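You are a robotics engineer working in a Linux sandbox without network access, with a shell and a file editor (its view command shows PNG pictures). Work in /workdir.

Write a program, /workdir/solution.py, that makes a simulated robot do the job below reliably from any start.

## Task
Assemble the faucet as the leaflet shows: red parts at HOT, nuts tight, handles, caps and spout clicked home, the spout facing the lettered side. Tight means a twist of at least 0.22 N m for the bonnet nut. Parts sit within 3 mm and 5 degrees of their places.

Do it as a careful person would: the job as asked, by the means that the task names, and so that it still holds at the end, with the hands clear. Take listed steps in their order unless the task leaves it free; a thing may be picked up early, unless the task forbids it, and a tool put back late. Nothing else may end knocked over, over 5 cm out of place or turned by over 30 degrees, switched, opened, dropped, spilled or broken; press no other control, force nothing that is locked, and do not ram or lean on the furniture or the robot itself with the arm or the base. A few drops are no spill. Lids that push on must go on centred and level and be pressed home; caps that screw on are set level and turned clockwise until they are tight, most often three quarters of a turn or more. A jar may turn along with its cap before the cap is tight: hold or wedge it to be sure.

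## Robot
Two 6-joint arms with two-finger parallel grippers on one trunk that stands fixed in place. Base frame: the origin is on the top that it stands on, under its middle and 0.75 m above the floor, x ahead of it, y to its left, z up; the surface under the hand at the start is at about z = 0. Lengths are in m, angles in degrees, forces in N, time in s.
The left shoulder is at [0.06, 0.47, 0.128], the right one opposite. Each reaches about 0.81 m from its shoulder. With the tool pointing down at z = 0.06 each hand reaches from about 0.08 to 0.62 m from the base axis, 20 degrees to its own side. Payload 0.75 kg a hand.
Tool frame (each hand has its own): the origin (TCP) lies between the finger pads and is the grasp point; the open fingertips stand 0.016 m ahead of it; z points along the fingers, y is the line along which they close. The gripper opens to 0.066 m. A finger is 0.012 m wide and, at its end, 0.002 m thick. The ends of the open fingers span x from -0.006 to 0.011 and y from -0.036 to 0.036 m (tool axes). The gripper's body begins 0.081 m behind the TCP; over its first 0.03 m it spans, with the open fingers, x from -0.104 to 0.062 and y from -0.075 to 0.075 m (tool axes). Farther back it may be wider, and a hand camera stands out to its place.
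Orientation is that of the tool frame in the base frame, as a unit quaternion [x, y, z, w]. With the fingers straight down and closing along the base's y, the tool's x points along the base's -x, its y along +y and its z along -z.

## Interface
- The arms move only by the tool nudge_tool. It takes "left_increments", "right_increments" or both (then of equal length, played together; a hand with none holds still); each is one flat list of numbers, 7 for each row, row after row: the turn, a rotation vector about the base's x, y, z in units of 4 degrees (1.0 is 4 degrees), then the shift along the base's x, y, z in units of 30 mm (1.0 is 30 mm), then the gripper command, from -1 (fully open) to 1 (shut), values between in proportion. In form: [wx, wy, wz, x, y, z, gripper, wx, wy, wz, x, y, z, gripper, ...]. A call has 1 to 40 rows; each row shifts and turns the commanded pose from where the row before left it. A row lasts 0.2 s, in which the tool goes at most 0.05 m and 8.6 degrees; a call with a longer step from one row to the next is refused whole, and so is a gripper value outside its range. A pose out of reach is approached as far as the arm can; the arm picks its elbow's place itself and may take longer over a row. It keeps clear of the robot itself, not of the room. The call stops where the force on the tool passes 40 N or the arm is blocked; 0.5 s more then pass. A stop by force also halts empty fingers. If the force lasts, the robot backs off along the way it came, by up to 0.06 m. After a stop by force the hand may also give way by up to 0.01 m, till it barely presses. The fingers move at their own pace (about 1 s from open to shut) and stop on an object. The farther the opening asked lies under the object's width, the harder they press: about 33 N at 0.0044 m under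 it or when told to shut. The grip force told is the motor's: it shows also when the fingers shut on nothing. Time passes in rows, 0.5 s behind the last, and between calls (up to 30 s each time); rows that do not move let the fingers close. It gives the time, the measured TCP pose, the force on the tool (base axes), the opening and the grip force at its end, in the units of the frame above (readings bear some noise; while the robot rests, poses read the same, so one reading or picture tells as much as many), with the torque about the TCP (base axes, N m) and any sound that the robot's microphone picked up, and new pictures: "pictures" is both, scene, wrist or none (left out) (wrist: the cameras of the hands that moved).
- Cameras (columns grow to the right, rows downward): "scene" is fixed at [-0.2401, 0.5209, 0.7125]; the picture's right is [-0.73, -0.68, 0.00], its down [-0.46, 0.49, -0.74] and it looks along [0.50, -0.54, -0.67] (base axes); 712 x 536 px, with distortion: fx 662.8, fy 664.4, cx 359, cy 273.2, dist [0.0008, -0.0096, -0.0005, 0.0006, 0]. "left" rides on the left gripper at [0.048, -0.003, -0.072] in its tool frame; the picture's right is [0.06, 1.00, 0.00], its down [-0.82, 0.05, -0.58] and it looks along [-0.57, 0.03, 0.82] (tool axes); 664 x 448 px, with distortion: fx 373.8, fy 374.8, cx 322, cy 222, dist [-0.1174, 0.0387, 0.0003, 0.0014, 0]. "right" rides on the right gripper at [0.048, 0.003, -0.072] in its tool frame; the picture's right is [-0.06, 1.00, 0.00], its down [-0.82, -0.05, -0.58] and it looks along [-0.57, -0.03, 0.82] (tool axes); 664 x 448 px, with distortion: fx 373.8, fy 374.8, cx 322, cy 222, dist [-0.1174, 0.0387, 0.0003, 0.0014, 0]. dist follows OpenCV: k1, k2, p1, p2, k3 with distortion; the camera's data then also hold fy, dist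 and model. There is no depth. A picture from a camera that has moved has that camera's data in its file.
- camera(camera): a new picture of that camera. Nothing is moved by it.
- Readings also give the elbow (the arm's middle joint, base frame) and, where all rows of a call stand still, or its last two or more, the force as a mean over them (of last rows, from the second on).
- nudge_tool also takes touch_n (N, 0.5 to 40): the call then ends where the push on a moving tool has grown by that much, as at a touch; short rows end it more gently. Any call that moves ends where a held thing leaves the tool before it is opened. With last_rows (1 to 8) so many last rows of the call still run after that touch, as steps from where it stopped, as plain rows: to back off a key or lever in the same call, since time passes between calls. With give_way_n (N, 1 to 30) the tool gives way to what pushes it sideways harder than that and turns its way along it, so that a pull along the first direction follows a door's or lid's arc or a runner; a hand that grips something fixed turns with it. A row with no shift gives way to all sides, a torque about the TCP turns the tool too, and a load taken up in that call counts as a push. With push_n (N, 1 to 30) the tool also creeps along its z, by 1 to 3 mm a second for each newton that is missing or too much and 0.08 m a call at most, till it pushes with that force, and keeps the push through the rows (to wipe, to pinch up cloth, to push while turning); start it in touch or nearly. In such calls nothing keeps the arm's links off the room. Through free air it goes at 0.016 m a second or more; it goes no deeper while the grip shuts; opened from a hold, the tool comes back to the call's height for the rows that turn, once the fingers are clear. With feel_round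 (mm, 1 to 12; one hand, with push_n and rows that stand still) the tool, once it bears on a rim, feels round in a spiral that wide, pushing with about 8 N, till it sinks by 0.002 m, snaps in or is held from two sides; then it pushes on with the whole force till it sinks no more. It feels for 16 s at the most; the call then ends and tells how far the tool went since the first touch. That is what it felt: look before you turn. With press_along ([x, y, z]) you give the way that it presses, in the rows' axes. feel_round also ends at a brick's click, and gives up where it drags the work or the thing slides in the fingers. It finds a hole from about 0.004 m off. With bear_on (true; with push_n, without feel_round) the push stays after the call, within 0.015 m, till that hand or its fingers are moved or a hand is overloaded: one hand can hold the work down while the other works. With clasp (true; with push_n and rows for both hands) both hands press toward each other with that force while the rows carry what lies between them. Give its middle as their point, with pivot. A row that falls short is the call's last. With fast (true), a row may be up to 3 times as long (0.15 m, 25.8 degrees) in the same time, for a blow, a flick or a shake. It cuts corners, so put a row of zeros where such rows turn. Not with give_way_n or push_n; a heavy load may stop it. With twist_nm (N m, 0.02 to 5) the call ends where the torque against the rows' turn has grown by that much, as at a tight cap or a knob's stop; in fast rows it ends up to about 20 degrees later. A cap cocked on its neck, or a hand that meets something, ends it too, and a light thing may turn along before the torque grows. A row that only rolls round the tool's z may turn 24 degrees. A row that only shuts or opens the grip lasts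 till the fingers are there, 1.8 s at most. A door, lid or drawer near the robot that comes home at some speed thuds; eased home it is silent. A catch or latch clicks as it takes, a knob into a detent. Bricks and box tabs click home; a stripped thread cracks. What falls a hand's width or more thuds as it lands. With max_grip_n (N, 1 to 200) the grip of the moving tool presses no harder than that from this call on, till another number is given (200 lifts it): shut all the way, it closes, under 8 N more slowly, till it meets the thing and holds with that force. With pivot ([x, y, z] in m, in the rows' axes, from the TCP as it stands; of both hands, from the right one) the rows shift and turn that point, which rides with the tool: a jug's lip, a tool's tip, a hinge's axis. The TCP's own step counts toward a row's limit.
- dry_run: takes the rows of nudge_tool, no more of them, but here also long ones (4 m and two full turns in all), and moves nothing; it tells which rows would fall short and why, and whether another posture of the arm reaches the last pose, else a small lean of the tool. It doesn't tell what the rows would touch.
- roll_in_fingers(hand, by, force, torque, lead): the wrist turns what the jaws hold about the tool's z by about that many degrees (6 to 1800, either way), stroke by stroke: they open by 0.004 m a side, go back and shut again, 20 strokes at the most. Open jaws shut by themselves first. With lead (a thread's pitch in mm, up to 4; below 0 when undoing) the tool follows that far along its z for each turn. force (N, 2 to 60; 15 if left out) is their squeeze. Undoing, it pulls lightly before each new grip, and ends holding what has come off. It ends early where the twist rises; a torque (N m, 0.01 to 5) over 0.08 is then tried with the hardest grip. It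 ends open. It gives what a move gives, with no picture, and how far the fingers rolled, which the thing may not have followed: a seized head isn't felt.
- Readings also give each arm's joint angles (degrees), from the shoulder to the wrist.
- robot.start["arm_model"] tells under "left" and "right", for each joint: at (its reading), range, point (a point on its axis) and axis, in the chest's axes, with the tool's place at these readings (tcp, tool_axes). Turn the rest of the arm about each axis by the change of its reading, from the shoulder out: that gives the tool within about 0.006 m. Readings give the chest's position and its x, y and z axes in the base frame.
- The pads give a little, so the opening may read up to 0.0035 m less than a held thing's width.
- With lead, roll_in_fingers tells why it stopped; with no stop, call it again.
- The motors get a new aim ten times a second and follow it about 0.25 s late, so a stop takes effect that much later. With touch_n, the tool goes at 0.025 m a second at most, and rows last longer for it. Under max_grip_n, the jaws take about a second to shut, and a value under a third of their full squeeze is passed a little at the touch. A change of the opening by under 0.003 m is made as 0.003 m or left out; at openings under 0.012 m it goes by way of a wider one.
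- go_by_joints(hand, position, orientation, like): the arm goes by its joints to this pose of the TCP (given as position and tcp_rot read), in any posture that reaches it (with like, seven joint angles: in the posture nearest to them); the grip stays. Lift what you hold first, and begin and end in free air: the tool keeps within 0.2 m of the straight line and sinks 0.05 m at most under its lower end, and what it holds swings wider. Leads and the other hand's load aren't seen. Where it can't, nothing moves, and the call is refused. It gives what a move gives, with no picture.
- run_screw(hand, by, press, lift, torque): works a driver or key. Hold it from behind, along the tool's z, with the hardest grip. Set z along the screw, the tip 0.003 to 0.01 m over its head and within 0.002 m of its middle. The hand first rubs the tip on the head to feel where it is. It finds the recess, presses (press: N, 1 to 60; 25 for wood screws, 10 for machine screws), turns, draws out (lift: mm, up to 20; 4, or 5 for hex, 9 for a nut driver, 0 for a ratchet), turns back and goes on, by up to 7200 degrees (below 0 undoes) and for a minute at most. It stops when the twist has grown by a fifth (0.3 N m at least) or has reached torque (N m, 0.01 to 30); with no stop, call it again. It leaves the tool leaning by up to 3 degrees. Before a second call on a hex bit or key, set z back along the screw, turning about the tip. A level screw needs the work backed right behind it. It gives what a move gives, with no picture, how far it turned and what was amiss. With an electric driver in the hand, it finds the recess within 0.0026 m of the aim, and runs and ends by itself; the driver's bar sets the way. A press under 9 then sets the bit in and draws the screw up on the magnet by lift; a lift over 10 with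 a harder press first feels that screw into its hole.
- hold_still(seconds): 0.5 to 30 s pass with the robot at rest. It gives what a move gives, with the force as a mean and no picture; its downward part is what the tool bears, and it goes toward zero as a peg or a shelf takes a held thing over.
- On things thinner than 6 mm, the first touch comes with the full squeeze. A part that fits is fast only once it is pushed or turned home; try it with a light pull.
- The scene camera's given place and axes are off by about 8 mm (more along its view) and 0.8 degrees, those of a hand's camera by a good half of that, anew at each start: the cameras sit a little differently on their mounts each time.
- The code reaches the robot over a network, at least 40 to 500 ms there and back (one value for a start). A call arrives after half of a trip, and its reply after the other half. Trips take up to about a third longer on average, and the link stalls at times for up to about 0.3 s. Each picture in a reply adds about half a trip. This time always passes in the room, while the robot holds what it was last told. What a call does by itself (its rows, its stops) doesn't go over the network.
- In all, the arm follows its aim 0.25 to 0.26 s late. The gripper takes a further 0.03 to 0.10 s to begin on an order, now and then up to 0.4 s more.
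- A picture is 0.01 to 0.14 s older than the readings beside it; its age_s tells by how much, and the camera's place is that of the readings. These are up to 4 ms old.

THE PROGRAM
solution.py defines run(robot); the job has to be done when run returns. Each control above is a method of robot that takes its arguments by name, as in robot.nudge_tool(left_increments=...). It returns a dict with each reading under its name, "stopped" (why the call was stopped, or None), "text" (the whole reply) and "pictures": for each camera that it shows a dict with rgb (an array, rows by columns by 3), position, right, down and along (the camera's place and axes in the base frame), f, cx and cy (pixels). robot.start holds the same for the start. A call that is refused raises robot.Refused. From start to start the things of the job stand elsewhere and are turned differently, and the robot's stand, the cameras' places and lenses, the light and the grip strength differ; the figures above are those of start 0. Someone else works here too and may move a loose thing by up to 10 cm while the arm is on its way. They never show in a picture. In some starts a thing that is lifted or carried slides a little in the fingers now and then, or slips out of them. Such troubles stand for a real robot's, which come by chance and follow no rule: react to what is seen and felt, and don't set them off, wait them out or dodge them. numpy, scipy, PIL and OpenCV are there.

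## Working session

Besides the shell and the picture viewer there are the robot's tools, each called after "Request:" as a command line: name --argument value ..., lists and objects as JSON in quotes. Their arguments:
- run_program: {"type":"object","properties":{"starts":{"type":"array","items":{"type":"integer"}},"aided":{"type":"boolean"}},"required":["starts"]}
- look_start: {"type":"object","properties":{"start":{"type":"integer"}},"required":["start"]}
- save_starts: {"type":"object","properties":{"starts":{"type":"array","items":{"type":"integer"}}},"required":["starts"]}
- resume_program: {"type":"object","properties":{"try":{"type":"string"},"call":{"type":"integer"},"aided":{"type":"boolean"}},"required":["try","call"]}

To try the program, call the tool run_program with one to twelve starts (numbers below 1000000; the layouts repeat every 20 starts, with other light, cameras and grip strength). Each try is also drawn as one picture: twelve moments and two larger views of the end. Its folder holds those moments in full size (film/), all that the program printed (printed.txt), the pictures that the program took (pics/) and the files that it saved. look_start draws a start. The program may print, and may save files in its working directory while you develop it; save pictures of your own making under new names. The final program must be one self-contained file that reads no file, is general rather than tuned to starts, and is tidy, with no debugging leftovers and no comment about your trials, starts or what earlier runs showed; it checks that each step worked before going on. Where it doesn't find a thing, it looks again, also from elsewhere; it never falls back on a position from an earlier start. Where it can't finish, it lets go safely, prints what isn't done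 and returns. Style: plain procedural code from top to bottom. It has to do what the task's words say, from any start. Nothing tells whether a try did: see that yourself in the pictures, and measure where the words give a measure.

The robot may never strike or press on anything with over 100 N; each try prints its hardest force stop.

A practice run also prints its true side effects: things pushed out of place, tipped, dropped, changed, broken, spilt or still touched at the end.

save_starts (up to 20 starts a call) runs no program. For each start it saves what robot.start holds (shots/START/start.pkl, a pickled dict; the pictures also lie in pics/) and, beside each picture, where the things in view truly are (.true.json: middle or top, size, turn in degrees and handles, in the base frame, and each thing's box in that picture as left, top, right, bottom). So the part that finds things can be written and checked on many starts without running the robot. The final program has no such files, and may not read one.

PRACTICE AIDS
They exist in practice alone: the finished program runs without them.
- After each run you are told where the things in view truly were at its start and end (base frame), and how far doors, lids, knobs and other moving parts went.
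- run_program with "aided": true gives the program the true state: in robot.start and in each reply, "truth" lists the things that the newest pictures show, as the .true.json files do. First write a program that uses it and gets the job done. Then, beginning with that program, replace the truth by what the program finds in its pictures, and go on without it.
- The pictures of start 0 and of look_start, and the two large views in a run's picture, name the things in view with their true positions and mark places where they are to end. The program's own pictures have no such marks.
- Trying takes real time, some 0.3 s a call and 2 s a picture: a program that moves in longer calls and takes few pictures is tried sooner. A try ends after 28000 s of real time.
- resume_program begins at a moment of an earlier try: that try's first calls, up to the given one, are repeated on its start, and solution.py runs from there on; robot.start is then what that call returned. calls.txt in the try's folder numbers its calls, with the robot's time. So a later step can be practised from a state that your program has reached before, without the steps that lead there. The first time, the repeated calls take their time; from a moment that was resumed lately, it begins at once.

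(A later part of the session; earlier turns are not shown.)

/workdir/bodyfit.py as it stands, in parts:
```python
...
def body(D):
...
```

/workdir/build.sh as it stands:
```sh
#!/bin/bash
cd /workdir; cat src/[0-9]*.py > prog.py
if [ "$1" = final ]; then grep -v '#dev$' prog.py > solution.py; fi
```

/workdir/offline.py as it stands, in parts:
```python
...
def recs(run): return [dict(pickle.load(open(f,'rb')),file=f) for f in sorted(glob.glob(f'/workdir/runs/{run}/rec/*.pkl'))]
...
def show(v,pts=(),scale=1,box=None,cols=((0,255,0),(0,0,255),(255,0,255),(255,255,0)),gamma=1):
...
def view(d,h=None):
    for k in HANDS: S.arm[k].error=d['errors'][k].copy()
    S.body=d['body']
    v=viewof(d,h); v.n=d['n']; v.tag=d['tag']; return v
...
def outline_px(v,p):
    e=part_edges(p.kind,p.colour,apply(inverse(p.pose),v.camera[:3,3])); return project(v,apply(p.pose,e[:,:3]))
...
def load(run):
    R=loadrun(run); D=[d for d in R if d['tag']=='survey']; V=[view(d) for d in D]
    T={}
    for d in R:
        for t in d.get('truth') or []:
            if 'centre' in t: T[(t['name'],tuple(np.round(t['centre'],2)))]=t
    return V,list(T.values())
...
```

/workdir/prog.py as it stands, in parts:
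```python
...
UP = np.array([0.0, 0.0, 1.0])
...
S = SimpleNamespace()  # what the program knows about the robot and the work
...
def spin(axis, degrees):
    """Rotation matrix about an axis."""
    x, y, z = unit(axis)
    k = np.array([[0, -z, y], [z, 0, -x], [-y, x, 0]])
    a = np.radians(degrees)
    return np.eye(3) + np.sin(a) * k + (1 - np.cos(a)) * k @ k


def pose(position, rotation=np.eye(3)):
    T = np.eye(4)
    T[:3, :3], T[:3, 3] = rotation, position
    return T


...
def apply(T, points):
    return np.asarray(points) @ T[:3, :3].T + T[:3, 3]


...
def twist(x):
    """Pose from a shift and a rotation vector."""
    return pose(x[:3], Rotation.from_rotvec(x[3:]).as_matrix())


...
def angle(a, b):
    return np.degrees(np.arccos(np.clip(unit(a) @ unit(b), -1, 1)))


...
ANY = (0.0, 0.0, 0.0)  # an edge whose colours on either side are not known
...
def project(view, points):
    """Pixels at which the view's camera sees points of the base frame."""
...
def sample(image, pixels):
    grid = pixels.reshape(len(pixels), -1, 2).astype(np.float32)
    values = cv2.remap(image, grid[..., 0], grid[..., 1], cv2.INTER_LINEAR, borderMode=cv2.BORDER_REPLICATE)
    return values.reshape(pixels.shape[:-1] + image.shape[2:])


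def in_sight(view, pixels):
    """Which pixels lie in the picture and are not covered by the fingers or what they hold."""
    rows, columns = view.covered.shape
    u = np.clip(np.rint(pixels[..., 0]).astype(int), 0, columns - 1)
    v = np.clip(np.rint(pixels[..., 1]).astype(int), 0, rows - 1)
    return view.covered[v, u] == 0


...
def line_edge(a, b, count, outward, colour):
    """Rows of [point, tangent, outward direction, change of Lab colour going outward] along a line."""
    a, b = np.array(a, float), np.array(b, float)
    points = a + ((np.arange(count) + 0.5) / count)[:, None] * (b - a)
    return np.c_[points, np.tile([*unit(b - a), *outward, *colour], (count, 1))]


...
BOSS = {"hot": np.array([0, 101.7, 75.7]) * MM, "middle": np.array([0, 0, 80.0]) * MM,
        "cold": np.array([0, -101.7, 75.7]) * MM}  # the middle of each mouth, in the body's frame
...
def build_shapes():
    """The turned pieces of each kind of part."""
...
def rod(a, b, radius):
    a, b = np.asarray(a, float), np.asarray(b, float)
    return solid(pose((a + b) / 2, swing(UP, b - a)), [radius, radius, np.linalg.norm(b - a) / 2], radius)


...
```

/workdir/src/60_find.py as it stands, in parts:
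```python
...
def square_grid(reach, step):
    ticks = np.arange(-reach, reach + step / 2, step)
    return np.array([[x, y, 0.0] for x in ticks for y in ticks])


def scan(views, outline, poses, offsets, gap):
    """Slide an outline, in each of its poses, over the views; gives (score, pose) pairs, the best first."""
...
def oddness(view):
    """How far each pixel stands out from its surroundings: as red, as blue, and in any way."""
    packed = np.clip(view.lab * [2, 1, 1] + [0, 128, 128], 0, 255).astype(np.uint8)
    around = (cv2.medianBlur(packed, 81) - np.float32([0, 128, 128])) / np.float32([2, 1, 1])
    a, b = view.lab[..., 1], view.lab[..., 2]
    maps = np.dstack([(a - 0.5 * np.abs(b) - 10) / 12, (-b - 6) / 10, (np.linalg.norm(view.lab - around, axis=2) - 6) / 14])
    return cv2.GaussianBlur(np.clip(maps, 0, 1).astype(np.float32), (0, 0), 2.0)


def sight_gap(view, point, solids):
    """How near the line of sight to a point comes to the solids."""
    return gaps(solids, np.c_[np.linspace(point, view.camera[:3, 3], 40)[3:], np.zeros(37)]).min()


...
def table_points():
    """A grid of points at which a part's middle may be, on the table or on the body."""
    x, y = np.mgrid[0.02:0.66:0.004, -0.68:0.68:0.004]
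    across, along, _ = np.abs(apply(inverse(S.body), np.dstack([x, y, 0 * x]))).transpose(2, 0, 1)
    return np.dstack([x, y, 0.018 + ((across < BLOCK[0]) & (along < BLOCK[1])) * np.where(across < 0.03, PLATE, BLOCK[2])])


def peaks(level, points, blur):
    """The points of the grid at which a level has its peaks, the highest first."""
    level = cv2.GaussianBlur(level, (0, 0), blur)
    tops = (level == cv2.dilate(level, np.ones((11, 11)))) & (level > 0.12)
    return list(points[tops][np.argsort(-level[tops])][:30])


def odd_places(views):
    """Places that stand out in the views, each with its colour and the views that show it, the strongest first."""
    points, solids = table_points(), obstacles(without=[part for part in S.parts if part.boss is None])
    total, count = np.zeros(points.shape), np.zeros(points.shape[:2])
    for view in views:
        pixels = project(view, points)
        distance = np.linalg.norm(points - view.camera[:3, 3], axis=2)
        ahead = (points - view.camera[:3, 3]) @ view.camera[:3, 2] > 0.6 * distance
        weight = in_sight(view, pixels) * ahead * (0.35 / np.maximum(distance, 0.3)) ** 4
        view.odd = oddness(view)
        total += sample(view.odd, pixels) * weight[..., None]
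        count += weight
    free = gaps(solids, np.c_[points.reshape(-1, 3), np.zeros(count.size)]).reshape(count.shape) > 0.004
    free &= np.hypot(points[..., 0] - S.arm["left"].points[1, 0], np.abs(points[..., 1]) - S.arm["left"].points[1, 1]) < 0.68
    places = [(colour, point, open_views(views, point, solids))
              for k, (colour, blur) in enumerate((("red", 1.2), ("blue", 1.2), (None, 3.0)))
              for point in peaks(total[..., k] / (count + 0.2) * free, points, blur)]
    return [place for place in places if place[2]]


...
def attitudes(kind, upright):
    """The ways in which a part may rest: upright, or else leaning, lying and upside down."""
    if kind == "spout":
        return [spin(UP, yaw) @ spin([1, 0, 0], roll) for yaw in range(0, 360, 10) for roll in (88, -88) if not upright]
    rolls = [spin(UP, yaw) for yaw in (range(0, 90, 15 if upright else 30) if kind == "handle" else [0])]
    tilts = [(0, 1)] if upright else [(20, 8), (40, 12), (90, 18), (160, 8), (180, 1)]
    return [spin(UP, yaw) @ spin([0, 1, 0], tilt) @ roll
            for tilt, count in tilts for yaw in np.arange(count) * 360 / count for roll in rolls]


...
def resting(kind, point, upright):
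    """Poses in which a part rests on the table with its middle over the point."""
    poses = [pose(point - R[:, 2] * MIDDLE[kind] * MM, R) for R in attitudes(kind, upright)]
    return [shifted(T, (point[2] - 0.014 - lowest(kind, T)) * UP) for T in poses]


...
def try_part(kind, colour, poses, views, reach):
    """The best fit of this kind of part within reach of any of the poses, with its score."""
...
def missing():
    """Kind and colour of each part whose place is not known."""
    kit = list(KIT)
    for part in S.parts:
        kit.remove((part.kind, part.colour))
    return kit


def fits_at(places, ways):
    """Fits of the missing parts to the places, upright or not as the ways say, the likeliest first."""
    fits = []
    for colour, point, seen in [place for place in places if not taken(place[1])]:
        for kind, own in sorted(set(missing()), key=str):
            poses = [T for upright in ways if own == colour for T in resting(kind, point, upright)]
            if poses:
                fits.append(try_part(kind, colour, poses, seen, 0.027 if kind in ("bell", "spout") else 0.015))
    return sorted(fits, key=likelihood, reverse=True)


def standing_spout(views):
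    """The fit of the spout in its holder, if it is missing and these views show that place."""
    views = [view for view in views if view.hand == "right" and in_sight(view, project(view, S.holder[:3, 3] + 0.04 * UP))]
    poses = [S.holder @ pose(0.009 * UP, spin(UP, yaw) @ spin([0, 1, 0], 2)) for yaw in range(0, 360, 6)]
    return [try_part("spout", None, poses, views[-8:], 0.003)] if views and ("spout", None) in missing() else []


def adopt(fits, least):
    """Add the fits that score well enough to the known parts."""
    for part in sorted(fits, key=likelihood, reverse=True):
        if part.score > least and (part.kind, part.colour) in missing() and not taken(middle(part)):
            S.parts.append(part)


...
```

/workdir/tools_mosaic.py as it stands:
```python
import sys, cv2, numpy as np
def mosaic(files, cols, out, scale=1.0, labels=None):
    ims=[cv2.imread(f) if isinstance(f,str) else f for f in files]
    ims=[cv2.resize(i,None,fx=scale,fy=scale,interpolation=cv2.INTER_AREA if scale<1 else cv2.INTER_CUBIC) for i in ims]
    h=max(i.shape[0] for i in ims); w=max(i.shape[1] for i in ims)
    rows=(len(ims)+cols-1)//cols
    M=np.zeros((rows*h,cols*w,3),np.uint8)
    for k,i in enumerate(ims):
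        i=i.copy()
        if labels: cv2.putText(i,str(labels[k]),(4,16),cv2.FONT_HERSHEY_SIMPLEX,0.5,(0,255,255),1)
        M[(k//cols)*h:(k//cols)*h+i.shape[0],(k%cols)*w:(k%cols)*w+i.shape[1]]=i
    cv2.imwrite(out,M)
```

```bash
cd /workdir; for r in 034_start21 029_start59 028_start2; do echo == $r; ls runs/$r/ck_* | tr '\n' ' '; echo; grep -n "examine\|TROUBLE\|changes" runs/$r/dev.txt | cut -c1-260 | tail -22; done
```

```text
== 034_start21
runs/034_start21/ck_step11x.pkl runs/034_start21/ck_tr1203.pkl runs/034_start21/ck_tr786.pkl runs/034_start21/ck_tr814.pkl runs/034_start21/ck_tr832.pkl 
39:[966 t1908] examine [ 538. -120.   24.] [('spout', np.float64(0.35), np.float64(0.29), array([ 541., -120.,   23.]), 89, 'TRUTH d[-245.8 -220.    15.1] tilt 104'), ('spout', np.float64(0.0), np.float64(0.0), array([ 449., -300.,   35.]), 2, 'TRUTH d[-83.2  
41:[998 t1999] examine [ 326. -138.   78.] [('spout', np.float64(0.32), np.float64(0.23), array([ 323., -141.,   81.]), 89, 'TRUTH d[ -1.4 -35.8 -37.7] tilt 104'), ('spout', np.float64(0.07), np.float64(0.11), array([ 457., -308.,   34.]), 3, 'TRUTH d[-159.4  
42:[1005 t2019] examine [560. 444.  27.] [('spout', np.float64(0.28), np.float64(0.3), array([580., 412.,  27.]), 88, 'TRUTH d[-345.8 -677.8   13. ] tilt 104')]
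43:[1012 t2035] examine [ 525. -246.   19.] [('spout', np.float64(0.36), np.float64(0.26), array([ 514., -238.,   24.]), 88, 'TRUTH d[-243.7  -91.3   14.6] tilt 104'), ('spout', np.float64(0.07), np.float64(0.07), array([ 449., -305.,   33.]), 5, 'TRUTH d[-123
44:[1018 t2050] examine [ 268. -216.   64.] [('spout', np.float64(0.41), np.float64(0.34), array([ 266., -177.,   64.]), 89, 'TRUTH d[ 15.4  -8.2 -23.4] tilt 104'), ('spout', np.float64(0.22), np.float64(0.17), array([ 454., -303.,   35.]), 2, 'TRUTH d[-133.6 
45:[1025 t2069] examine [621. 324.  21.] [('spout', np.float64(0.27), np.float64(0.26), array([633., 325.,  23.]), 87, 'TRUTH d[-309.6 -668.7   14.5] tilt 104')]
46:[1059 t2170] examine [ 2. 46. 20.] []
47:[1065 t2183] examine [584. 449.  21.] [('spout', np.float64(0.29), np.float64(0.3), array([571., 445.,  22.]), 89, 'TRUTH d[-311.1 -645.1   14.8] tilt 104')]
48:[1072 t2199] examine [ 243. -255.   20.] [('spout', np.float64(0.4), np.float64(0.37), array([ 235., -275.,   19.]), 86, 'TRUTH d[ 1.5 -6.3 17.8] tilt 104'), ('spout', np.float64(0.13), np.float64(0.12), array([ 453., -306.,   34.]), 8, 'TRUTH d[-149.2   -3
49:[1079 t2220] examine [558. 180.  22.] [('spout', np.float64(0.23), np.float64(0.21), array([555., 181.,  24.]), 88, 'TRUTH d[-313.2 -407.    15.8] tilt 104')]
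50:[1085 t2237] examine [532. 127.  20.] []
52:[1116 t2320] examine [ 325. -139.   78.] [('spout', np.float64(0.25), np.float64(0.22), array([ 308., -159.,   78.]), 90, 'TRUTH d[ 13.1 -17.9 -36.6] tilt 104'), ('spout', np.float64(0.08), np.float64(0.12), array([ 458., -307.,   34.]), 5, 'TRUTH d[-169.1 
53:[1122 t2337] examine [ 395. -251.   20.] [('spout', np.float64(0.47), np.float64(0.33), array([ 372., -214.,   21.]), 89, 'TRUTH d[ 14.5 -92.3  16.3] tilt 104'), ('spout', np.float64(0.09), np.float64(0.1), array([ 451., -306.,   36.]), 3, 'TRUTH d[-159.8  
54:[1129 t2358] examine [259.  99.  21.] []
55:[1136 t2371] examine [ 268. -215.   63.] [('spout', np.float64(0.41), np.float64(0.34), array([ 262., -175.,   63.]), 87, 'TRUTH d[ 18.5 -10.2 -24.9] tilt 104'), ('spout', np.float64(0.2), np.float64(0.16), array([ 455., -303.,   35.]), 2, 'TRUTH d[-135.   
56:[1143 t2391] examine [479. 176.  25.] []
57:[1177 t2488] examine [-0. 46. 20.] []
58:[1183 t2502] examine [555. 446.  20.] [('spout', np.float64(0.28), np.float64(0.3), array([582., 412.,  24.]), 87, 'TRUTH d[-347.3 -677.1   15.1] tilt 104')]
59:[1190 t2518] examine [ 166. -381.   23.] [('spout', np.float64(0.0), np.float64(0.01), array([ 450., -304.,   35.]), 3, 'TRUTH d[-174.2   15.1  -61.3] tilt 104')]
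60:[1196 t2534] examine [ 243. -255.   20.] [('spout', np.float64(0.34), np.float64(0.35), array([ 233., -258.,   26.]), 89, 'TRUTH d[ 1.  -9.  14.3] tilt 104'), ('spout', np.float64(0.16), np.float64(0.15), array([ 451., -306.,   34.]), 9, 'TRUTH d[-147.6   -
61:[1203 t2555] examine [532. 126.  21.] []
63:[1203 t2555] TROUBLE no spout is to be seen locate < fetch < mount < attempt
== 029_start59
runs/029_start59/ck_found.pkl runs/029_start59/ck_step1.pkl runs/029_start59/ck_step10.pkl runs/029_start59/ck_step11.pkl runs/029_start59/ck_step2.pkl runs/029_start59/ck_step3.pkl runs/029_start59/ck_step4.pkl runs/029_start59/ck_step5.pkl runs/029_start59/ck_step6.pkl runs/029_start59/ck_step7.pkl runs/029_start59/ck_step8.pkl runs/029_start59/ck_step9.pkl runs/029_start59/ck_tr1114.pkl runs/029_start59/ck_tr1116.pkl runs/029_start59/ck_tr1118.pkl runs/029_start59/ck_tr1453.pkl runs/029_start59/ck_tr1587.pkl runs/029_start59/ck_tr1892.pkl runs/029_start59/ck_tr840.pkl 
623:[1639 t2522] examine [ 248. -239.   25.] [('spout', np.float64(0.39), np.float64(0.3), array([ 248., -244.,   21.]), 87, 'TRUTH d[ 6.3 -0.2 22.3] tilt 95'), ('spout', np.float64(0.2), np.float64(0.2), array([ 443., -199.,   34.]), 7, 'TRUTH d[-197.8   56.3
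624:[1645 t2544] examine [ 109. -348.   21.] []
625:[1652 t2564] examine [ 72. 298.  22.] [('spout', np.float64(0.04), np.float64(0.06), array([ 73., 266.,  22.]), 88, 'TRUTH d[ 151.3 -486.1   21.9] tilt 95')]
626:[1658 t2582] examine [568. 544.  22.] [('spout', np.float64(0.36), np.float64(0.29), array([564., 547.,  21.]), 89, 'TRUTH d[-340.9 -667.3   24.3] tilt 95')]
627:[1664 t2600] examine [660. 203.  19.] [('spout', np.float64(0.18), np.float64(0.22), array([658., 206.,  25.]), 88, 'TRUTH d[-299.9 -423.6   20.4] tilt 95')]
628:[1699 t2700] examine [ 255. -248.   22.] [('spout', np.float64(0.44), np.float64(0.33), array([ 266., -237.,   19.]), 89, 'TRUTH d[ -0.2 -11.1  23. ] tilt 95'), ('spout', np.float64(0.24), np.float64(0.21), array([ 445., -198.,   31.]), 2, 'TRUTH d[-177.5 
629:[1706 t2721] examine [331. 147.  64.] []
630:[1712 t2736] examine [213. 620.  24.] []
631:[1718 t2752] examine [211. 380.  26.] []
632:[1724 t2764] examine [569. 548.  18.] [('spout', np.float64(0.25), np.float64(0.28), array([576., 547.,  22.]), 93, 'TRUTH d[-252.3 -640.1   24. ] tilt 95')]
634:[1755 t2854] examine [ 248. -239.   25.] [('spout', np.float64(0.42), np.float64(0.31), array([ 263., -240.,   18.]), 87, 'TRUTH d[ 2.9 -8.5 24. ] tilt 95'), ('spout', np.float64(0.21), np.float64(0.21), array([ 445., -198.,   32.]), 4, 'TRUTH d[-176.9   7
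635:[1761 t2871] examine [ 317. -203.   21.] [('spout', np.float64(0.43), np.float64(0.3), array([ 344., -180.,   18.]), 87, 'TRUTH d[-30.  -68.8  24. ] tilt 95'), ('spout', np.float64(0.2), np.float64(0.17), array([ 445., -198.,   33.]), 1, 'TRUTH d[-188.    
636:[1768 t2891] examine [567. 544.  23.] [('spout', np.float64(0.29), np.float64(0.29), array([587., 556.,  20.]), 87, 'TRUTH d[-344.1 -657.3   20.7] tilt 95')]
637:[1774 t2907] examine [627. 451.  23.] []
638:[1781 t2921] examine [ 355. -143.   22.] [('spout', np.float64(0.42), np.float64(0.35), array([ 362., -139.,   17.]), 91, 'TRUTH d[-2.3 16.6 25.9] tilt 95'), ('spout', np.float64(0.12), np.float64(0.14), array([ 444., -198.,   35.]), 2, 'TRUTH d[-141.9   7
639:[1817 t3027] examine [ 246. -238.   22.] [('spout', np.float64(0.55), np.float64(0.43), array([ 249., -238.,   23.]), 89, 'TRUTH d[ 5.5 -6.1 21.1] tilt 95'), ('spout', np.float64(0.17), np.float64(0.2), array([ 444., -198.,   33.]), 1, 'TRUTH d[-196.9   49
677:[1892 t3169] TROUBLE the spout cannot be checked measure < mount < attempt
678:[1892 t3169] TROUBLE the spout cannot be checked measure < mount < attempt
679:[1892 t3169] TROUBLE the spout cannot be checked measure < mount < attempt
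680:[1892 t3169] TROUBLE the spout cannot be checked measure < mount < attempt
681:[1892 t3169] TROUBLE the spout cannot be checked measure < mount < attempt
682:[1892 t3169] TROUBLE the spout cannot be checked measure < mount < attempt
== 028_start2
runs/028_start2/ck_found.pkl runs/028_start2/ck_test0.pkl runs/028_start2/ck_test2.pkl runs/028_start2/ck_test3.pkl runs/028_start2/ck_test4.pkl runs/028_start2/ck_test5.pkl runs/028_start2/ck_test6.pkl runs/028_start2/ck_test7.pkl runs/028_start2/ck_test8.pkl runs/028_start2/ck_test9.pkl runs/028_start2/ck_tr112.pkl runs/028_start2/ck_tr143.pkl runs/028_start2/ck_tr171.pkl runs/028_start2/ck_tr206.pkl runs/028_start2/ck_tr253.pkl runs/028_start2/ck_tr340.pkl runs/028_start2/ck_tr434.pkl runs/028_start2/ck_tr497.pkl runs/028_start2/ck_tr566.pkl runs/028_start2/ck_tr629.pkl runs/028_start2/ck_tr692.pkl runs/028_start2/ck_tr704.pkl runs/028_start2/ck_tr74.pkl runs/028_start2/ck_tr744.pkl runs/028_start2/ck_tr762.pkl runs/028_start2/ck_tr770.pkl runs/028_start2/ck_tr800.pkl 
181:[712 t1581] examine [ 348. -288.   18.] [('handle', np.float64(0.93), np.float64(0.52), array([ 349., -302.,   22.]), 0, 'TRUTH d[ 0.1 -0.4 -1. ] tilt 0')]
201:[744 t1650] TROUBLE the spout slipped out of the fingers check_grip < check_grip < send < stay < check_grip < send
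202:[746 t1657] changes [[528.0, -332.0, 18.0], [580.0, -536.0, 18.0], [492.0, -368.0, 18.0], [464.0, -216.0, 18.0], [520.0, -484.0, 18.0], [444.0, -324.0, 18.0], [476.0, -324.0, 18.0], [284.0, -324.0, 18.0], [224.0, -240.0, 18.0]]
203:[752 t1668] examine [ 528. -332.   18.] [('spout', np.float64(0.41), np.float64(0.42), array([ 472., -241.,   23.]), 87, 'TRUTH d[ 102.3 -106.8    0.7] tilt 97'), ('spout', np.float64(0.27), np.float64(0.24), array([ 490., -448.,   20.]), 93, 'TRUTH d[65.6
204:[758 t1690] examine [ 580. -536.   18.] [('spout', np.float64(0.73), np.float64(0.66), array([ 544., -340.,   21.]), 91, 'TRUTH d[37.2 70.2  5.2] tilt 97'), ('spout', np.float64(0.35), np.float64(0.36), array([ 498., -467.,   17.]), 98, 'TRUTH d[ 79.  205.
208:[762 t1703] TROUBLE the spout is not where it was refit < approach < fetch < one < attempt
209:[764 t1707] changes [[532.0, -324.0, 18.0], [492.0, -368.0, 18.0], [468.0, -224.0, 18.0], [520.0, -484.0, 18.0], [444.0, -324.0, 18.0], [476.0, -324.0, 18.0], [544.0, -396.0, 18.0], [284.0, -324.0, 18.0], [224.0, -240.0, 18.0]]
210:[770 t1717] examine [ 532. -324.   18.] [('spout', np.float64(0.59), np.float64(0.41), array([ 475., -226.,   24.]), 88, 'TRUTH d[-3.2  0.2  2. ] tilt 97'), ('spout', np.float64(0.19), np.float64(0.29), array([ 463., -366.,   19.]), 90, 'TRUTH d[123.7  75.
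212:[770 t1717] TROUBLE no hand can take the spout as it lies next_move < fetch < one < attempt
213:[772 t1727] changes [[532.0, -324.0, 18.0], [496.0, -372.0, 18.0], [464.0, -212.0, 18.0], [444.0, -324.0, 18.0], [520.0, -484.0, 18.0], [476.0, -324.0, 18.0], [284.0, -324.0, 18.0], [224.0, -240.0, 18.0]]
214:[778 t1738] examine [ 532. -324.   18.] [('spout', np.float64(0.36), np.float64(0.36), array([ 471., -224.,   25.]), 89, 'TRUTH d[-0.6 -2.1  2.6] tilt 97'), ('spout', np.float64(0.31), np.float64(0.33), array([ 467., -371.,   26.]), 91, 'TRUTH d[118.5  88.
215:[784 t1758] examine [ 464. -212.   18.] [('spout', np.float64(0.46), np.float64(0.36), array([ 558., -337.,   23.]), 86, 'TRUTH d[-19.4 110.8  -0.8] tilt 97'), ('spout', np.float64(0.3), np.float64(0.35), array([ 478., -227.,   27.]), 91, 'TRUTH d[-6.   1.
216:[790 t1778] examine [ 444. -324.   18.] [('spout', np.float64(0.34), np.float64(0.36), array([ 473., -226.,   25.]), 87, 'TRUTH d[-2.4  0.4  1.3] tilt 97'), ('spout', np.float64(0.26), np.float64(0.24), array([ 477., -371.,   22.]), 87, 'TRUTH d[-19.4  -0.
217:[796 t1800] examine [ 520. -484.   18.] [('spout', np.float64(0.78), np.float64(0.74), array([ 462., -319.,   20.]), 93, 'TRUTH d[116.2  55.9  10.1] tilt 97'), ('spout', np.float64(0.48), np.float64(0.45), array([ 452., -372.,   22.]), 89, 'TRUTH d[86.1 -6
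221:[800 t1819] TROUBLE the spout is not where it was refit < approach < fetch < one < attempt
222:[802 t1823] changes [[532.0, -324.0, 18.0], [492.0, -368.0, 18.0], [468.0, -224.0, 18.0], [520.0, -484.0, 18.0], [444.0, -324.0, 18.0], [476.0, -324.0, 18.0], [464.0, -280.0, 18.0], [284.0, -324.0, 18.0], [224.0, -240.0, 18.0]]
223:[808 t1833] examine [ 532. -324.   18.] [('spout', np.float64(0.39), np.float64(0.38), array([ 470., -225.,   27.]), 89, 'TRUTH d[-0.4 -1.7  1.8] tilt 97'), ('spout', np.float64(0.25), np.float64(0.28), array([ 466., -366.,   26.]), 89, 'TRUTH d[118.8  86.
224:[814 t1853] examine [ 468. -224.   18.] [('spout', np.float64(0.34), np.float64(0.32), array([ 451., -384.,   22.]), 83, 'TRUTH d[91.6  8.5 -1.2] tilt 97'), ('spout', np.float64(0.32), np.float64(0.35), array([ 478., -228.,   22.]), 88, 'TRUTH d[-5.2  2.9 
225:[820 t1874] examine [ 520. -484.   18.] [('spout', np.float64(0.46), np.float64(0.43), array([ 454., -368.,   22.]), 88, 'TRUTH d[85.3 -9.9  6.1] tilt 97'), ('spout', np.float64(0.44), np.float64(0.59), array([ 465., -295.,   20.]), 92, 'TRUTH d[120.2  14.
226:[826 t1893] examine [ 444. -324.   18.] [('spout', np.float64(0.29), np.float64(0.31), array([ 473., -231.,   25.]), 89, 'TRUTH d[-3.9  3.7  2.5] tilt 97'), ('spout', np.float64(0.28), np.float64(0.28), array([ 457., -352.,   22.]), 87, 'TRUTH d[ 81.3 -26.
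227:[832 t1914] examine [ 284. -324.   18.] [('spout', np.float64(0.47), np.float64(0.48), array([ 500., -213.,   21.]), 93, 'TRUTH d[-23.6 -10.6   9. ] tilt 97'), ('spout', np.float64(0.38), np.float64(0.3), array([ 457., -266.,   20.]), 87, 'TRUTH d[-12.8 -9
228:[838 t1938] examine [ 462. -319.    0.] [('spout', np.float64(0.36), np.float64(0.38), array([ 478., -227.,   21.]), 84, 'TRUTH d[-3.9  2.   2.6] tilt 97'), ('spout', np.float64(0.3), np.float64(0.24), array([ 478., -377.,   21.]), 87, 'TRUTH d[72.6  4.9  
```

```bash
cd /workdir; cat > tmp/sp.py <<'E'
from offline import *
import pickle
CASES=[('034_start21','tr832',n) for n in (828,846,940,954,1018,1122)]+[('029_start59','tr1587',n) for n in (1595,1639,1699,1755,1817)]+[('028_start2','tr744',n) for n in (752,770,778,790,808)]
_c={}
def case(run,ck,n):
    if run not in _c: _c[run]=(recs(run),pickle.load(open(f'runs/{run}/ck_{ck}.pkl','rb'))['state'])
    R,st=_c[run]; vars(S).update(st); S.shapes=build_shapes(); S.phantoms=[]
    S.parts=[p for p in S.parts if p.kind!='spout']
    D=[d for d in R if n-5<=d['n']<=n and any(k!='scene' for k in d['pictures'])][-3:]
    V=[view(d) for d in D]
    T=[t for d in R if d['n']<=n for t in (d.get('truth') or []) if t['name']=='gooseneck spout' and 'centre' in t]
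    return V,T[-1]
E
cat > tmp/t.py <<'E'
import sys; sys.path.insert(0,'tmp')
from sp import *
ims=[]
for c in [CASES[i] for i in (0,4,7,12)]:
    V,t=case(*c); print(c,[v.n for v in V],t)
    ims.append(np.hstack([cv2.resize(show(v,gamma=.8),None,fx=.7,fy=.7) for v in (V*3)[:3]]))
cv2.imwrite('tmp/a.png',np.vstack(ims))
E
python3 - < tmp/t.py
```

```text
('034_start21', 'tr832', 828) [824, 826, 828] {'name': 'gooseneck spout', 'centre': [0.316, -0.26, 0.04], 'size': [0.036, 0.129, 0.19], 'yaw': -76.0, 'tilt': 104, 'foot_top_z': [-0.013, 0.093]}
('034_start21', 'tr832', 1018) [1014, 1016, 1018] {'name': 'gooseneck spout', 'centre': [0.316, -0.26, 0.04], 'size': [0.036, 0.129, 0.19], 'yaw': -76.0, 'tilt': 104, 'foot_top_z': [-0.013, 0.093]}
('029_start59', 'tr1587', 1639) [1635, 1637, 1639] {'name': 'gooseneck spout', 'centre': [0.285, -0.17, 0.046], 'size': [0.036, 0.129, 0.19], 'yaw': -51.0, 'tilt': 95, 'foot_top_z': [-0.013, 0.106]}
('028_start2', 'tr744', 770) [766, 768, 770] {'name': 'gooseneck spout', 'centre': [0.501, -0.307, 0.027], 'size': [0.036, 0.129, 0.19], 'yaw': -33.0, 'tilt': 97, 'foot_top_z': [-0.017, 0.072]}
```

View /workdir/tmp/a.png

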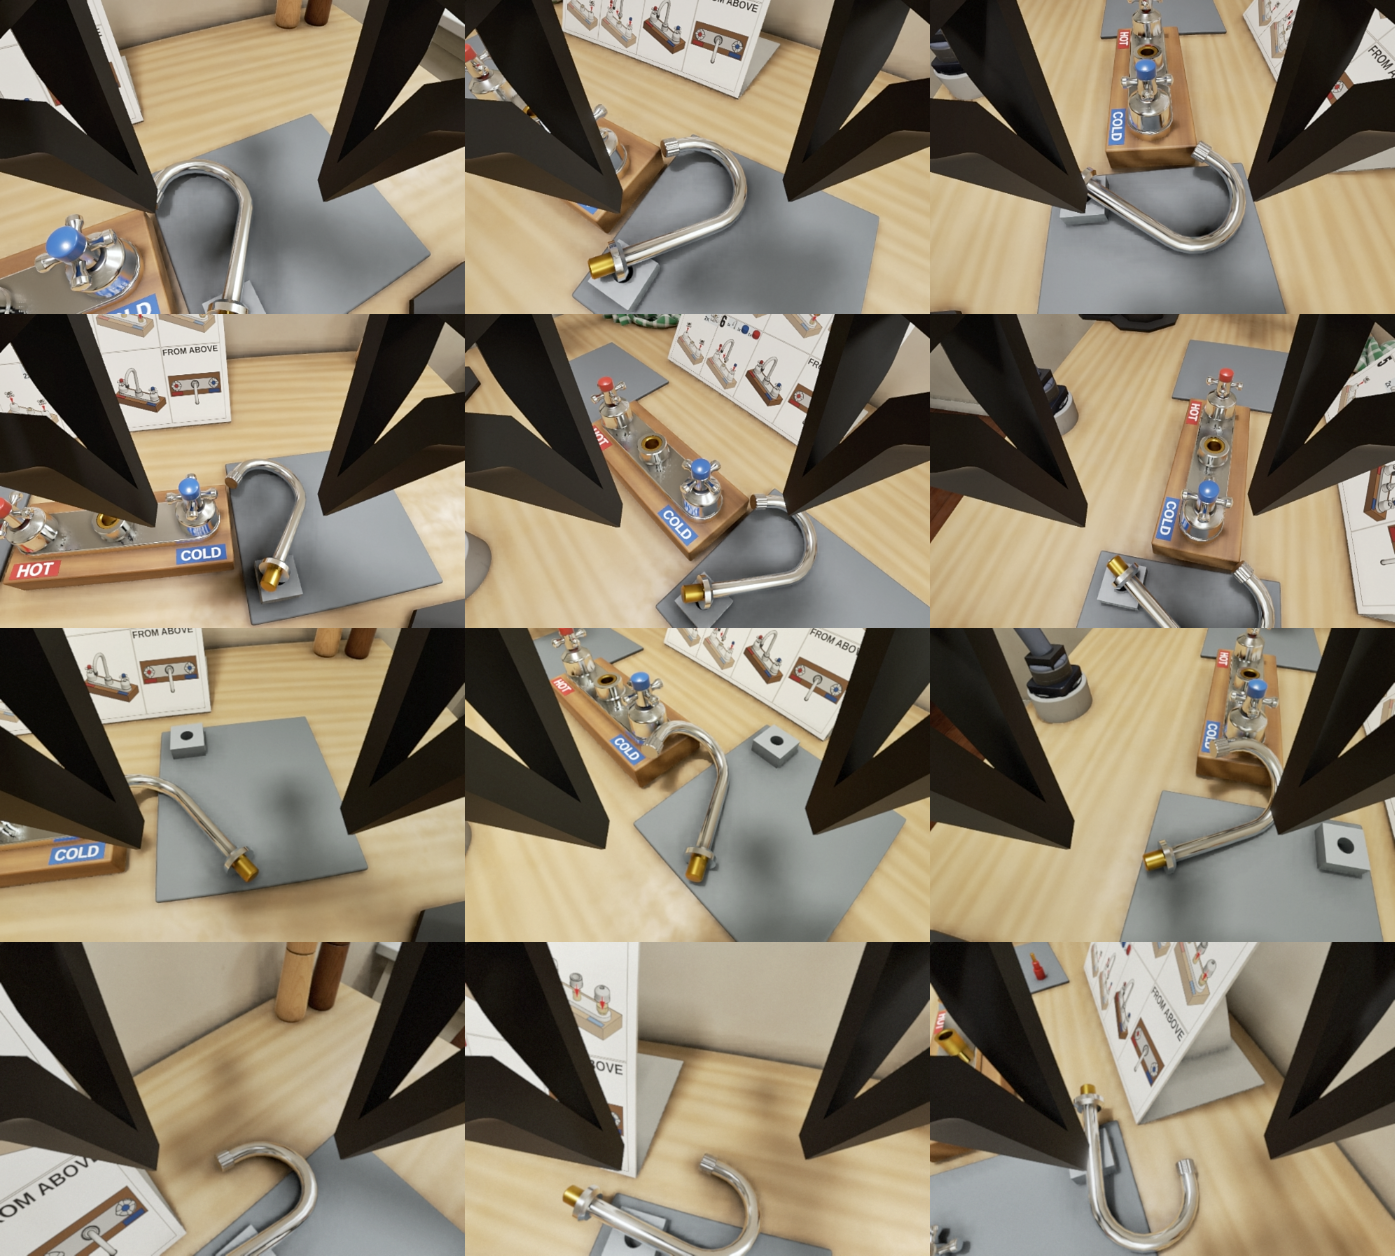

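```bash
cd /workdir; cp -r src bak/c11; python3 - <<'E'
import re
p='src/60_find.py'; s=open(p).read()
s=s.replace('''    """How far each pixel stands out from its surroundings: as red, as blue, and in any way."""''','''    """How far each pixel stands out from its surroundings: as red, as blue, in any way, and as brass."""''')
s=s.replace('''    maps = np.dstack([(a - 0.5 * np.abs(b) - 10) / 12, (-b - 6) / 10, (np.linalg.norm(view.lab - around, axis=2) - 6) / 14])
''','''    maps = np.dstack([(a - 0.5 * np.abs(b) - 10) / 12, (-b - 6) / 10, (np.linalg.norm(view.lab - around, axis=2) - 6) / 14,
                      np.minimum(b - around[..., 2] - 6, (b - a) / (view.lab[..., 0] + 16) * 60 - 25) / 10])
''')
open(p,'w').write(s)
E
./build.sh; cat > tmp/t.py <<'E'
import sys; sys.path.insert(0,'tmp')
from sp import *
ims=[]
for c in [CASES[i] for i in (0,4,7,12)]:
    V,t=case(*c)
    row=[]
    for v in V:
        o=oddness(v)[...,3]; im=show(v,gamma=.8)//2; im[...,1]=np.maximum(im[...,1],(o[::-1,::-1]*255).astype(np.uint8)); row.append(cv2.resize(im,None,fx=.5,fy=.5))
    ims.append(np.hstack(row))
cv2.imwrite('tmp/a.png',np.vstack(ims))
E
python3 - < tmp/t.py
```

```text
(no output)
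```

View /workdir/tmp/a.png

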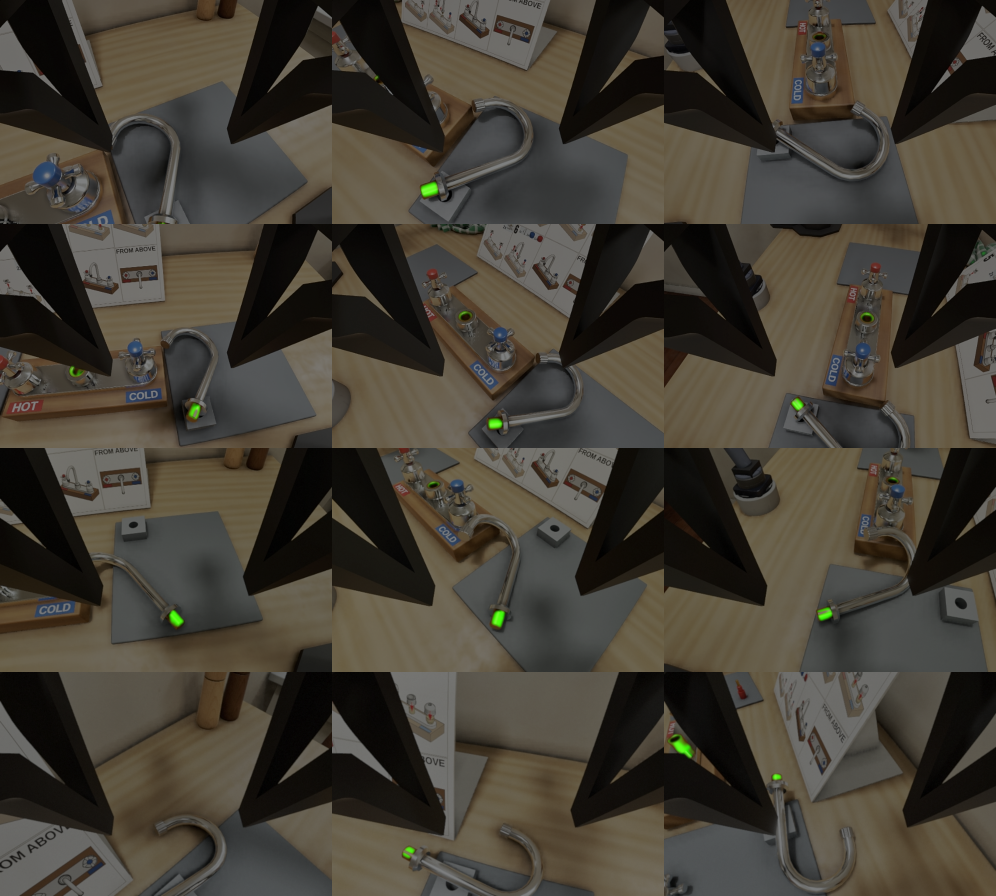

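```bash
cd /workdir; python3 - <<'E'
p='src/60_find.py'; s=open(p).read()
s=s.replace('''    if kind == "spout":
        return [spin(UP, yaw) @ spin([1, 0, 0], roll) for yaw in range(0, 360, 10) for roll in (88, -88) if not upright]
''','')
s=s.replace('''for k, (colour, blur) in enumerate((("red", 1.2), ("blue", 1.2), (None, 3.0)))''','''for k, (colour, blur) in enumerate((("red", 1.2), ("blue", 1.2), (None, 3.0)))''')
s=s.replace('''        for kind, own in sorted(set(missing()), key=str):
            poses = [T for upright in ways if own == colour for T in resting(kind, point, upright)]
            if poses:
                fits.append(try_part(kind, colour, poses, seen, 0.027 if kind in ("bell", "spout") else 0.015))
''','''        for kind in sorted({kind for kind, own in missing() if own == colour} - {"spout"}):
            poses = [T for upright in ways for T in resting(kind, point, upright)]
            fits.append(try_part(kind, colour, poses, seen, 0.027 if kind == "bell" else 0.015))
''')
s=s.replace('''def adopt(fits, least):''','''def fallen_spout(views, point):
    """The fit of a spout that lies with its brass shank near the point: first the shank is placed, then the stem, then the arc."""
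    points = np.array([square_grid(0.036, 0.003) + [*point[:2], z] for z in np.arange(0.01, 0.09, 0.005)])
    level = sum(sample(cv2.GaussianBlur(view.odd[..., 3], (0, 0), 5), project(view, points)) for view in views)
    shanks = points[np.arange(len(points)), level.argmax(1)][level.max(1) >= 0.8 * level.max()]
    stem = np.concatenate([line_edge((0, y, 0.035), (0, y, 0.135), 16, (0, np.sign(y), 0), ANY) for y in (-0.008, 0.008)])
    poses = [pose([0, 0, 0], spin(UP, yaw) @ spin([0, 1, 0], tilt)) @ pose(-0.01 * UP) for yaw in range(0, 360, 3) for tilt in range(62, 119, 7)]
    stems = scan(views, lambda eye: stem, poses, np.concatenate([shanks + step for step in square_grid(0.004, 0.004)]), 3)
    other = next(T for _, T in stems if angle(T[:3, 2], stems[0][1][:3, 2]) > 25)
    poses = [T @ pose([0, 0, 0], spin(UP, roll)) for T in (stems[0][1], other) for roll in range(0, 360, 10)]
    return try_part("spout", None, poses, views, 0.009)


def spout_fits(views):
    """Fits of the spout, if it is missing: in its holder, and wherever brass shows off the body."""
    if ("spout", None) not in missing():
        return []
    points, bosses, fits = table_points(), apply(S.body, list(BOSS.values())), standing_spout(views)
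    for view in views:
        pixels = project(view, points)
        for point in peaks(sample(view.odd, pixels)[..., 3] * in_sight(view, pixels), points, 1.5)[:3]:
            known = [*bosses, *(fit.pose[:3, 3] for fit in fits[1:])]
            if sight_gap(view, point, np.array([rod(p - 0.02 * UP, p + 0.02 * UP, 0.02) for p in known])) > 0:
                seen = sorted((other for other in views if other.hand == view.hand), key=lambda other: np.linalg.norm(other.camera[:3, 3] - point))
                fits.append(fallen_spout(seen[:4], point))
    return fits


def adopt(fits, least):''')
open(p,'w').write(s)
E
./build.sh; cat > tmp/t.py <<'E'
import sys; sys.path.insert(0,'tmp')
from sp import *
ims=[]
for c in CASES:
    V,t=case(*c); t0=time.time()
    for v in V: v.odd=oddness(v)
    F=sorted(spout_fits(V),key=lambda f:-f.score)
    print(c[0],c[2],round(time.time()-t0,1),[(round(f.score,2),round(f.share,2),f.tried,((apply(f.pose,[0.0465,0,0.095])-t['centre'])*1e3).round().tolist(),round(angle(f.pose[:3,2],UP))) for f in F],t['tilt'])
    ims.append(cv2.resize(show(V[1],[outline_px(V[1],F[0])] if F else [],gamma=.8),None,fx=.5,fy=.5))
cv2.imwrite('tmp/a.png',np.vstack([np.hstack(ims[i:i+4]) for i in range(0,16,4)]))
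E
python3 - < tmp/t.py | sed 's/np.float64//g'
```

```text
034_start21 828 5.7 [((0.79), (0.64), 718, [2.0, -1.0, 0.0], 106), ((0.07), (0.07), 529, [151.0, 8.0, 62.0], 2)] 104
034_start21 846 4.2 [((0.38), (0.35), 608, [4.0, 1.0, -7.0], 90), ((0.08), (0.11), 267, [149.0, 9.0, 60.0], 11)] 104
034_start21 940 5.0 [((0.9), (0.74), 653, [2.0, -0.0, -0.0], 104), ((0.14), (0.14), 377, [165.0, 8.0, 60.0], 4)] 104
034_start21 954 3.9 [((0.77), (0.67), 743, [2.0, -0.0, 0.0], 105), ((0.14), (0.13), 302, [146.0, 3.0, 60.0], 5)] 104
034_start21 1018 4.0 [((0.45), (0.44), 664, [0.0, -3.0, 2.0], 115), ((0.22), (0.17), 283, [135.0, 6.0, 62.0], 2)] 104
034_start21 1122 5.1 [((0.6), (0.57), 595, [3.0, -0.0, 0.0], 106), ((0.09), (0.1), 700, [161.0, -4.0, 63.0], 3)] 104
029_start59 1595 5.3 [((0.54), (0.41), 598, [0.0, -5.0, 2.0], 83), ((0.12), (0.15), 450, [158.0, -76.0, 57.0], 1)] 95
029_start59 1639 4.3 [((0.65), (0.5), 665, [9.0, 3.0, 2.0], 102), ((0.2), (0.2), 494, [203.0, -55.0, 53.0], 7)] 95
029_start59 1699 4.3 [((0.87), (0.7), 698, [4.0, 0.0, 1.0], 95), ((0.24), (0.21), 525, [183.0, -70.0, 54.0], 2)] 95
029_start59 1755 4.3 [((0.62), (0.46), 676, [7.0, -3.0, 2.0], 101), ((0.21), (0.21), 512, [182.0, -71.0, 54.0], 4)] 95
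029_start59 1817 4.3 [((0.91), (0.69), 673, [3.0, 0.0, 1.0], 95), ((0.17), (0.2), 495, [202.0, -48.0, 56.0], 1)] 95
028_start2 752 3.9 [((0.46), (0.35), 686, [-1.0, 10.0, -3.0], 113), ((0.41), (0.33), 204, [-48.0, -26.0, 76.0], 1)] 97
028_start2 770 3.8 [((0.44), (0.33), 676, [-4.0, 8.0, 4.0], 110), ((0.35), (0.43), 134, [-69.0, -19.0, 76.0], 2)] 97
028_start2 778 3.8 [((0.49), (0.4), 190, [-47.0, -25.0, 72.0], 2), ((0.46), (0.33), 694, [-3.0, 5.0, 10.0], 111)] 97
028_start2 790 15.2 [((0.46), (0.34), 792, [-11.0, 4.0, 12.0], 120), ((0.25), (0.23), 742, [-15.0, 65.0, 75.0], 2), ((0.2), (0.32), 107, [-252.0, -36.0, 41.0], 67), ((0.14), (0.33), 118, [-176.0, 126.0, 60.0], 63), ((0.1), (0.32), 187, [-136.0, 454.0, 17.0], 120)] 97
028_start2 808 3.8 [((0.42), (0.32), 639, [-5.0, 7.0, -4.0], 113), ((0.29), (0.4), 134, [-66.0, -27.0, 73.0], 6)] 97
```

View /workdir/tmp/a.png

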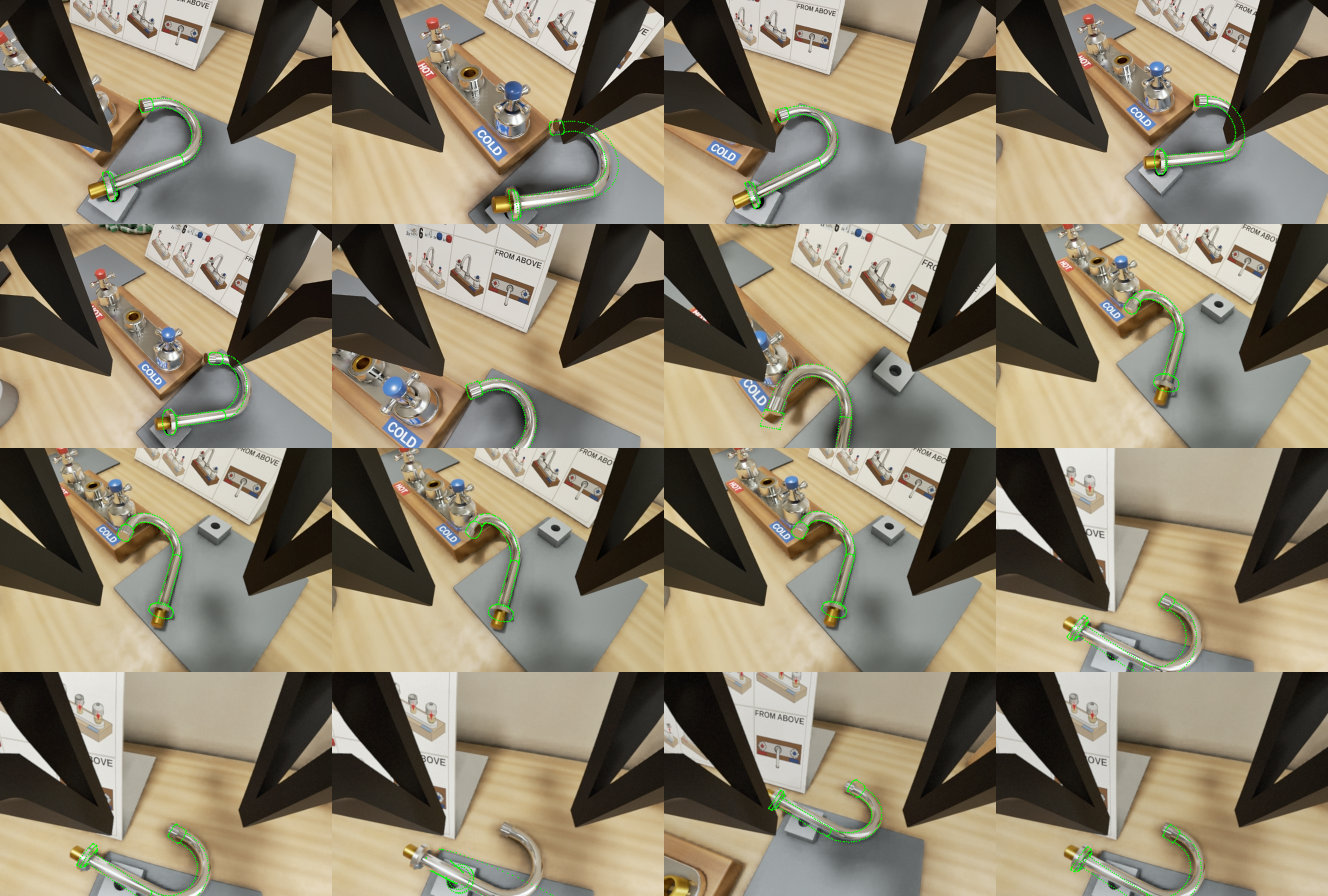

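```bash
cd /workdir; python3 - <<'E'
p='src/60_find.py'; s=open(p).read()
s=s.replace('''    return try_part("spout", None, poses, views, 0.009)
''','''    part = try_part("spout", None, poses, views, 0.009)
    for _ in range(2):
        part = max(part, try_part("spout", None, rocked(part), views, 0.006), key=lambda fit: fit.evidence)
    return part
''')
s=s.replace('''def fallen_spout(views, point):''','''def rocked(spout):
    """Poses of a lying spout tilted every way about its middle, and a little higher and lower."""
    centre = apply(spout.pose, [0.03, 0, 0.1])
    return [twist(np.r_[centre + rise * UP, tilt]) @ pose(-centre) @ spout.pose for tilt in square_grid(0.28, 0.14) for rise in (-0.007, 0, 0.007)]


def fallen_spout(views, point):''')
open(p,'w').write(s)
E
./build.sh; python3 - < tmp/t.py | sed 's/np.float64//g'
```

```text
034_start21 828 8.4 [((0.93), (0.75), 714, [2.0, -0.0, -0.0], 105), ((0.07), (0.07), 529, [151.0, 8.0, 62.0], 2)] 104
034_start21 846 6.7 [((0.72), (0.68), 589, [2.0, 0.0, -0.0], 105), ((0.08), (0.11), 267, [149.0, 9.0, 60.0], 11)] 104
034_start21 940 8.1 [((0.91), (0.74), 651, [2.0, -0.0, 0.0], 104), ((0.14), (0.14), 377, [165.0, 8.0, 60.0], 4)] 104
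034_start21 954 7.0 [((0.77), (0.67), 743, [2.0, -0.0, 0.0], 105), ((0.14), (0.13), 302, [146.0, 3.0, 60.0], 5)] 104
034_start21 1018 7.0 [((0.61), (0.54), 665, [2.0, -3.0, 6.0], 107), ((0.22), (0.17), 283, [135.0, 6.0, 62.0], 2)] 104
034_start21 1122 8.6 [((0.64), (0.61), 591, [3.0, 0.0, -0.0], 105), ((0.09), (0.1), 700, [161.0, -4.0, 63.0], 3)] 104
029_start59 1595 7.8 [((0.89), (0.66), 636, [4.0, 1.0, -0.0], 96), ((0.12), (0.15), 450, [158.0, -76.0, 57.0], 1)] 95
029_start59 1639 6.8 [((0.91), (0.69), 684, [4.0, 1.0, -0.0], 94), ((0.2), (0.2), 494, [203.0, -55.0, 53.0], 7)] 95
029_start59 1699 6.6 [((0.89), (0.71), 699, [4.0, 0.0, 1.0], 95), ((0.24), (0.21), 525, [183.0, -70.0, 54.0], 2)] 95
029_start59 1755 6.9 [((0.9), (0.68), 683, [3.0, -0.0, 2.0], 96), ((0.21), (0.21), 512, [182.0, -71.0, 54.0], 4)] 95
029_start59 1817 6.6 [((0.92), (0.7), 672, [3.0, 0.0, 1.0], 95), ((0.17), (0.2), 495, [202.0, -48.0, 56.0], 1)] 95
028_start2 752 6.5 [((0.68), (0.47), 715, [5.0, 8.0, -14.0], 91), ((0.41), (0.33), 204, [-48.0, -26.0, 76.0], 1)] 97
028_start2 770 6.8 [((0.48), (0.34), 605, [-14.0, 3.0, 17.0], 121), ((0.35), (0.43), 134, [-69.0, -19.0, 76.0], 2)] 97
028_start2 778 12.5 [((0.97), (0.64), 690, [4.0, 6.0, -0.0], 97), ((0.49), (0.4), 190, [-47.0, -25.0, 72.0], 2), ((0.47), (0.37), 718, [-6.0, 8.0, 3.0], 100)] 97
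028_start2 790 26.3 [((0.49), (0.47), 133, [-171.0, 146.0, 63.0], 34), ((0.48), (0.36), 797, [-11.0, 1.0, 17.0], 122), ((0.25), (0.23), 742, [-15.0, 65.0, 75.0], 2), ((0.18), (0.33), 110, [-255.0, -38.0, 42.0], 57), ((0.11), (0.4), 181, [-140.0, 458.0, 17.0], 104)] 97
028_start2 808 12.5 [((0.98), (0.64), 683, [4.0, 5.0, 0.0], 98), ((0.65), (0.44), 720, [7.0, 6.0, -16.0], 88), ((0.29), (0.4), 134, [-66.0, -27.0, 73.0], 6)] 97
```

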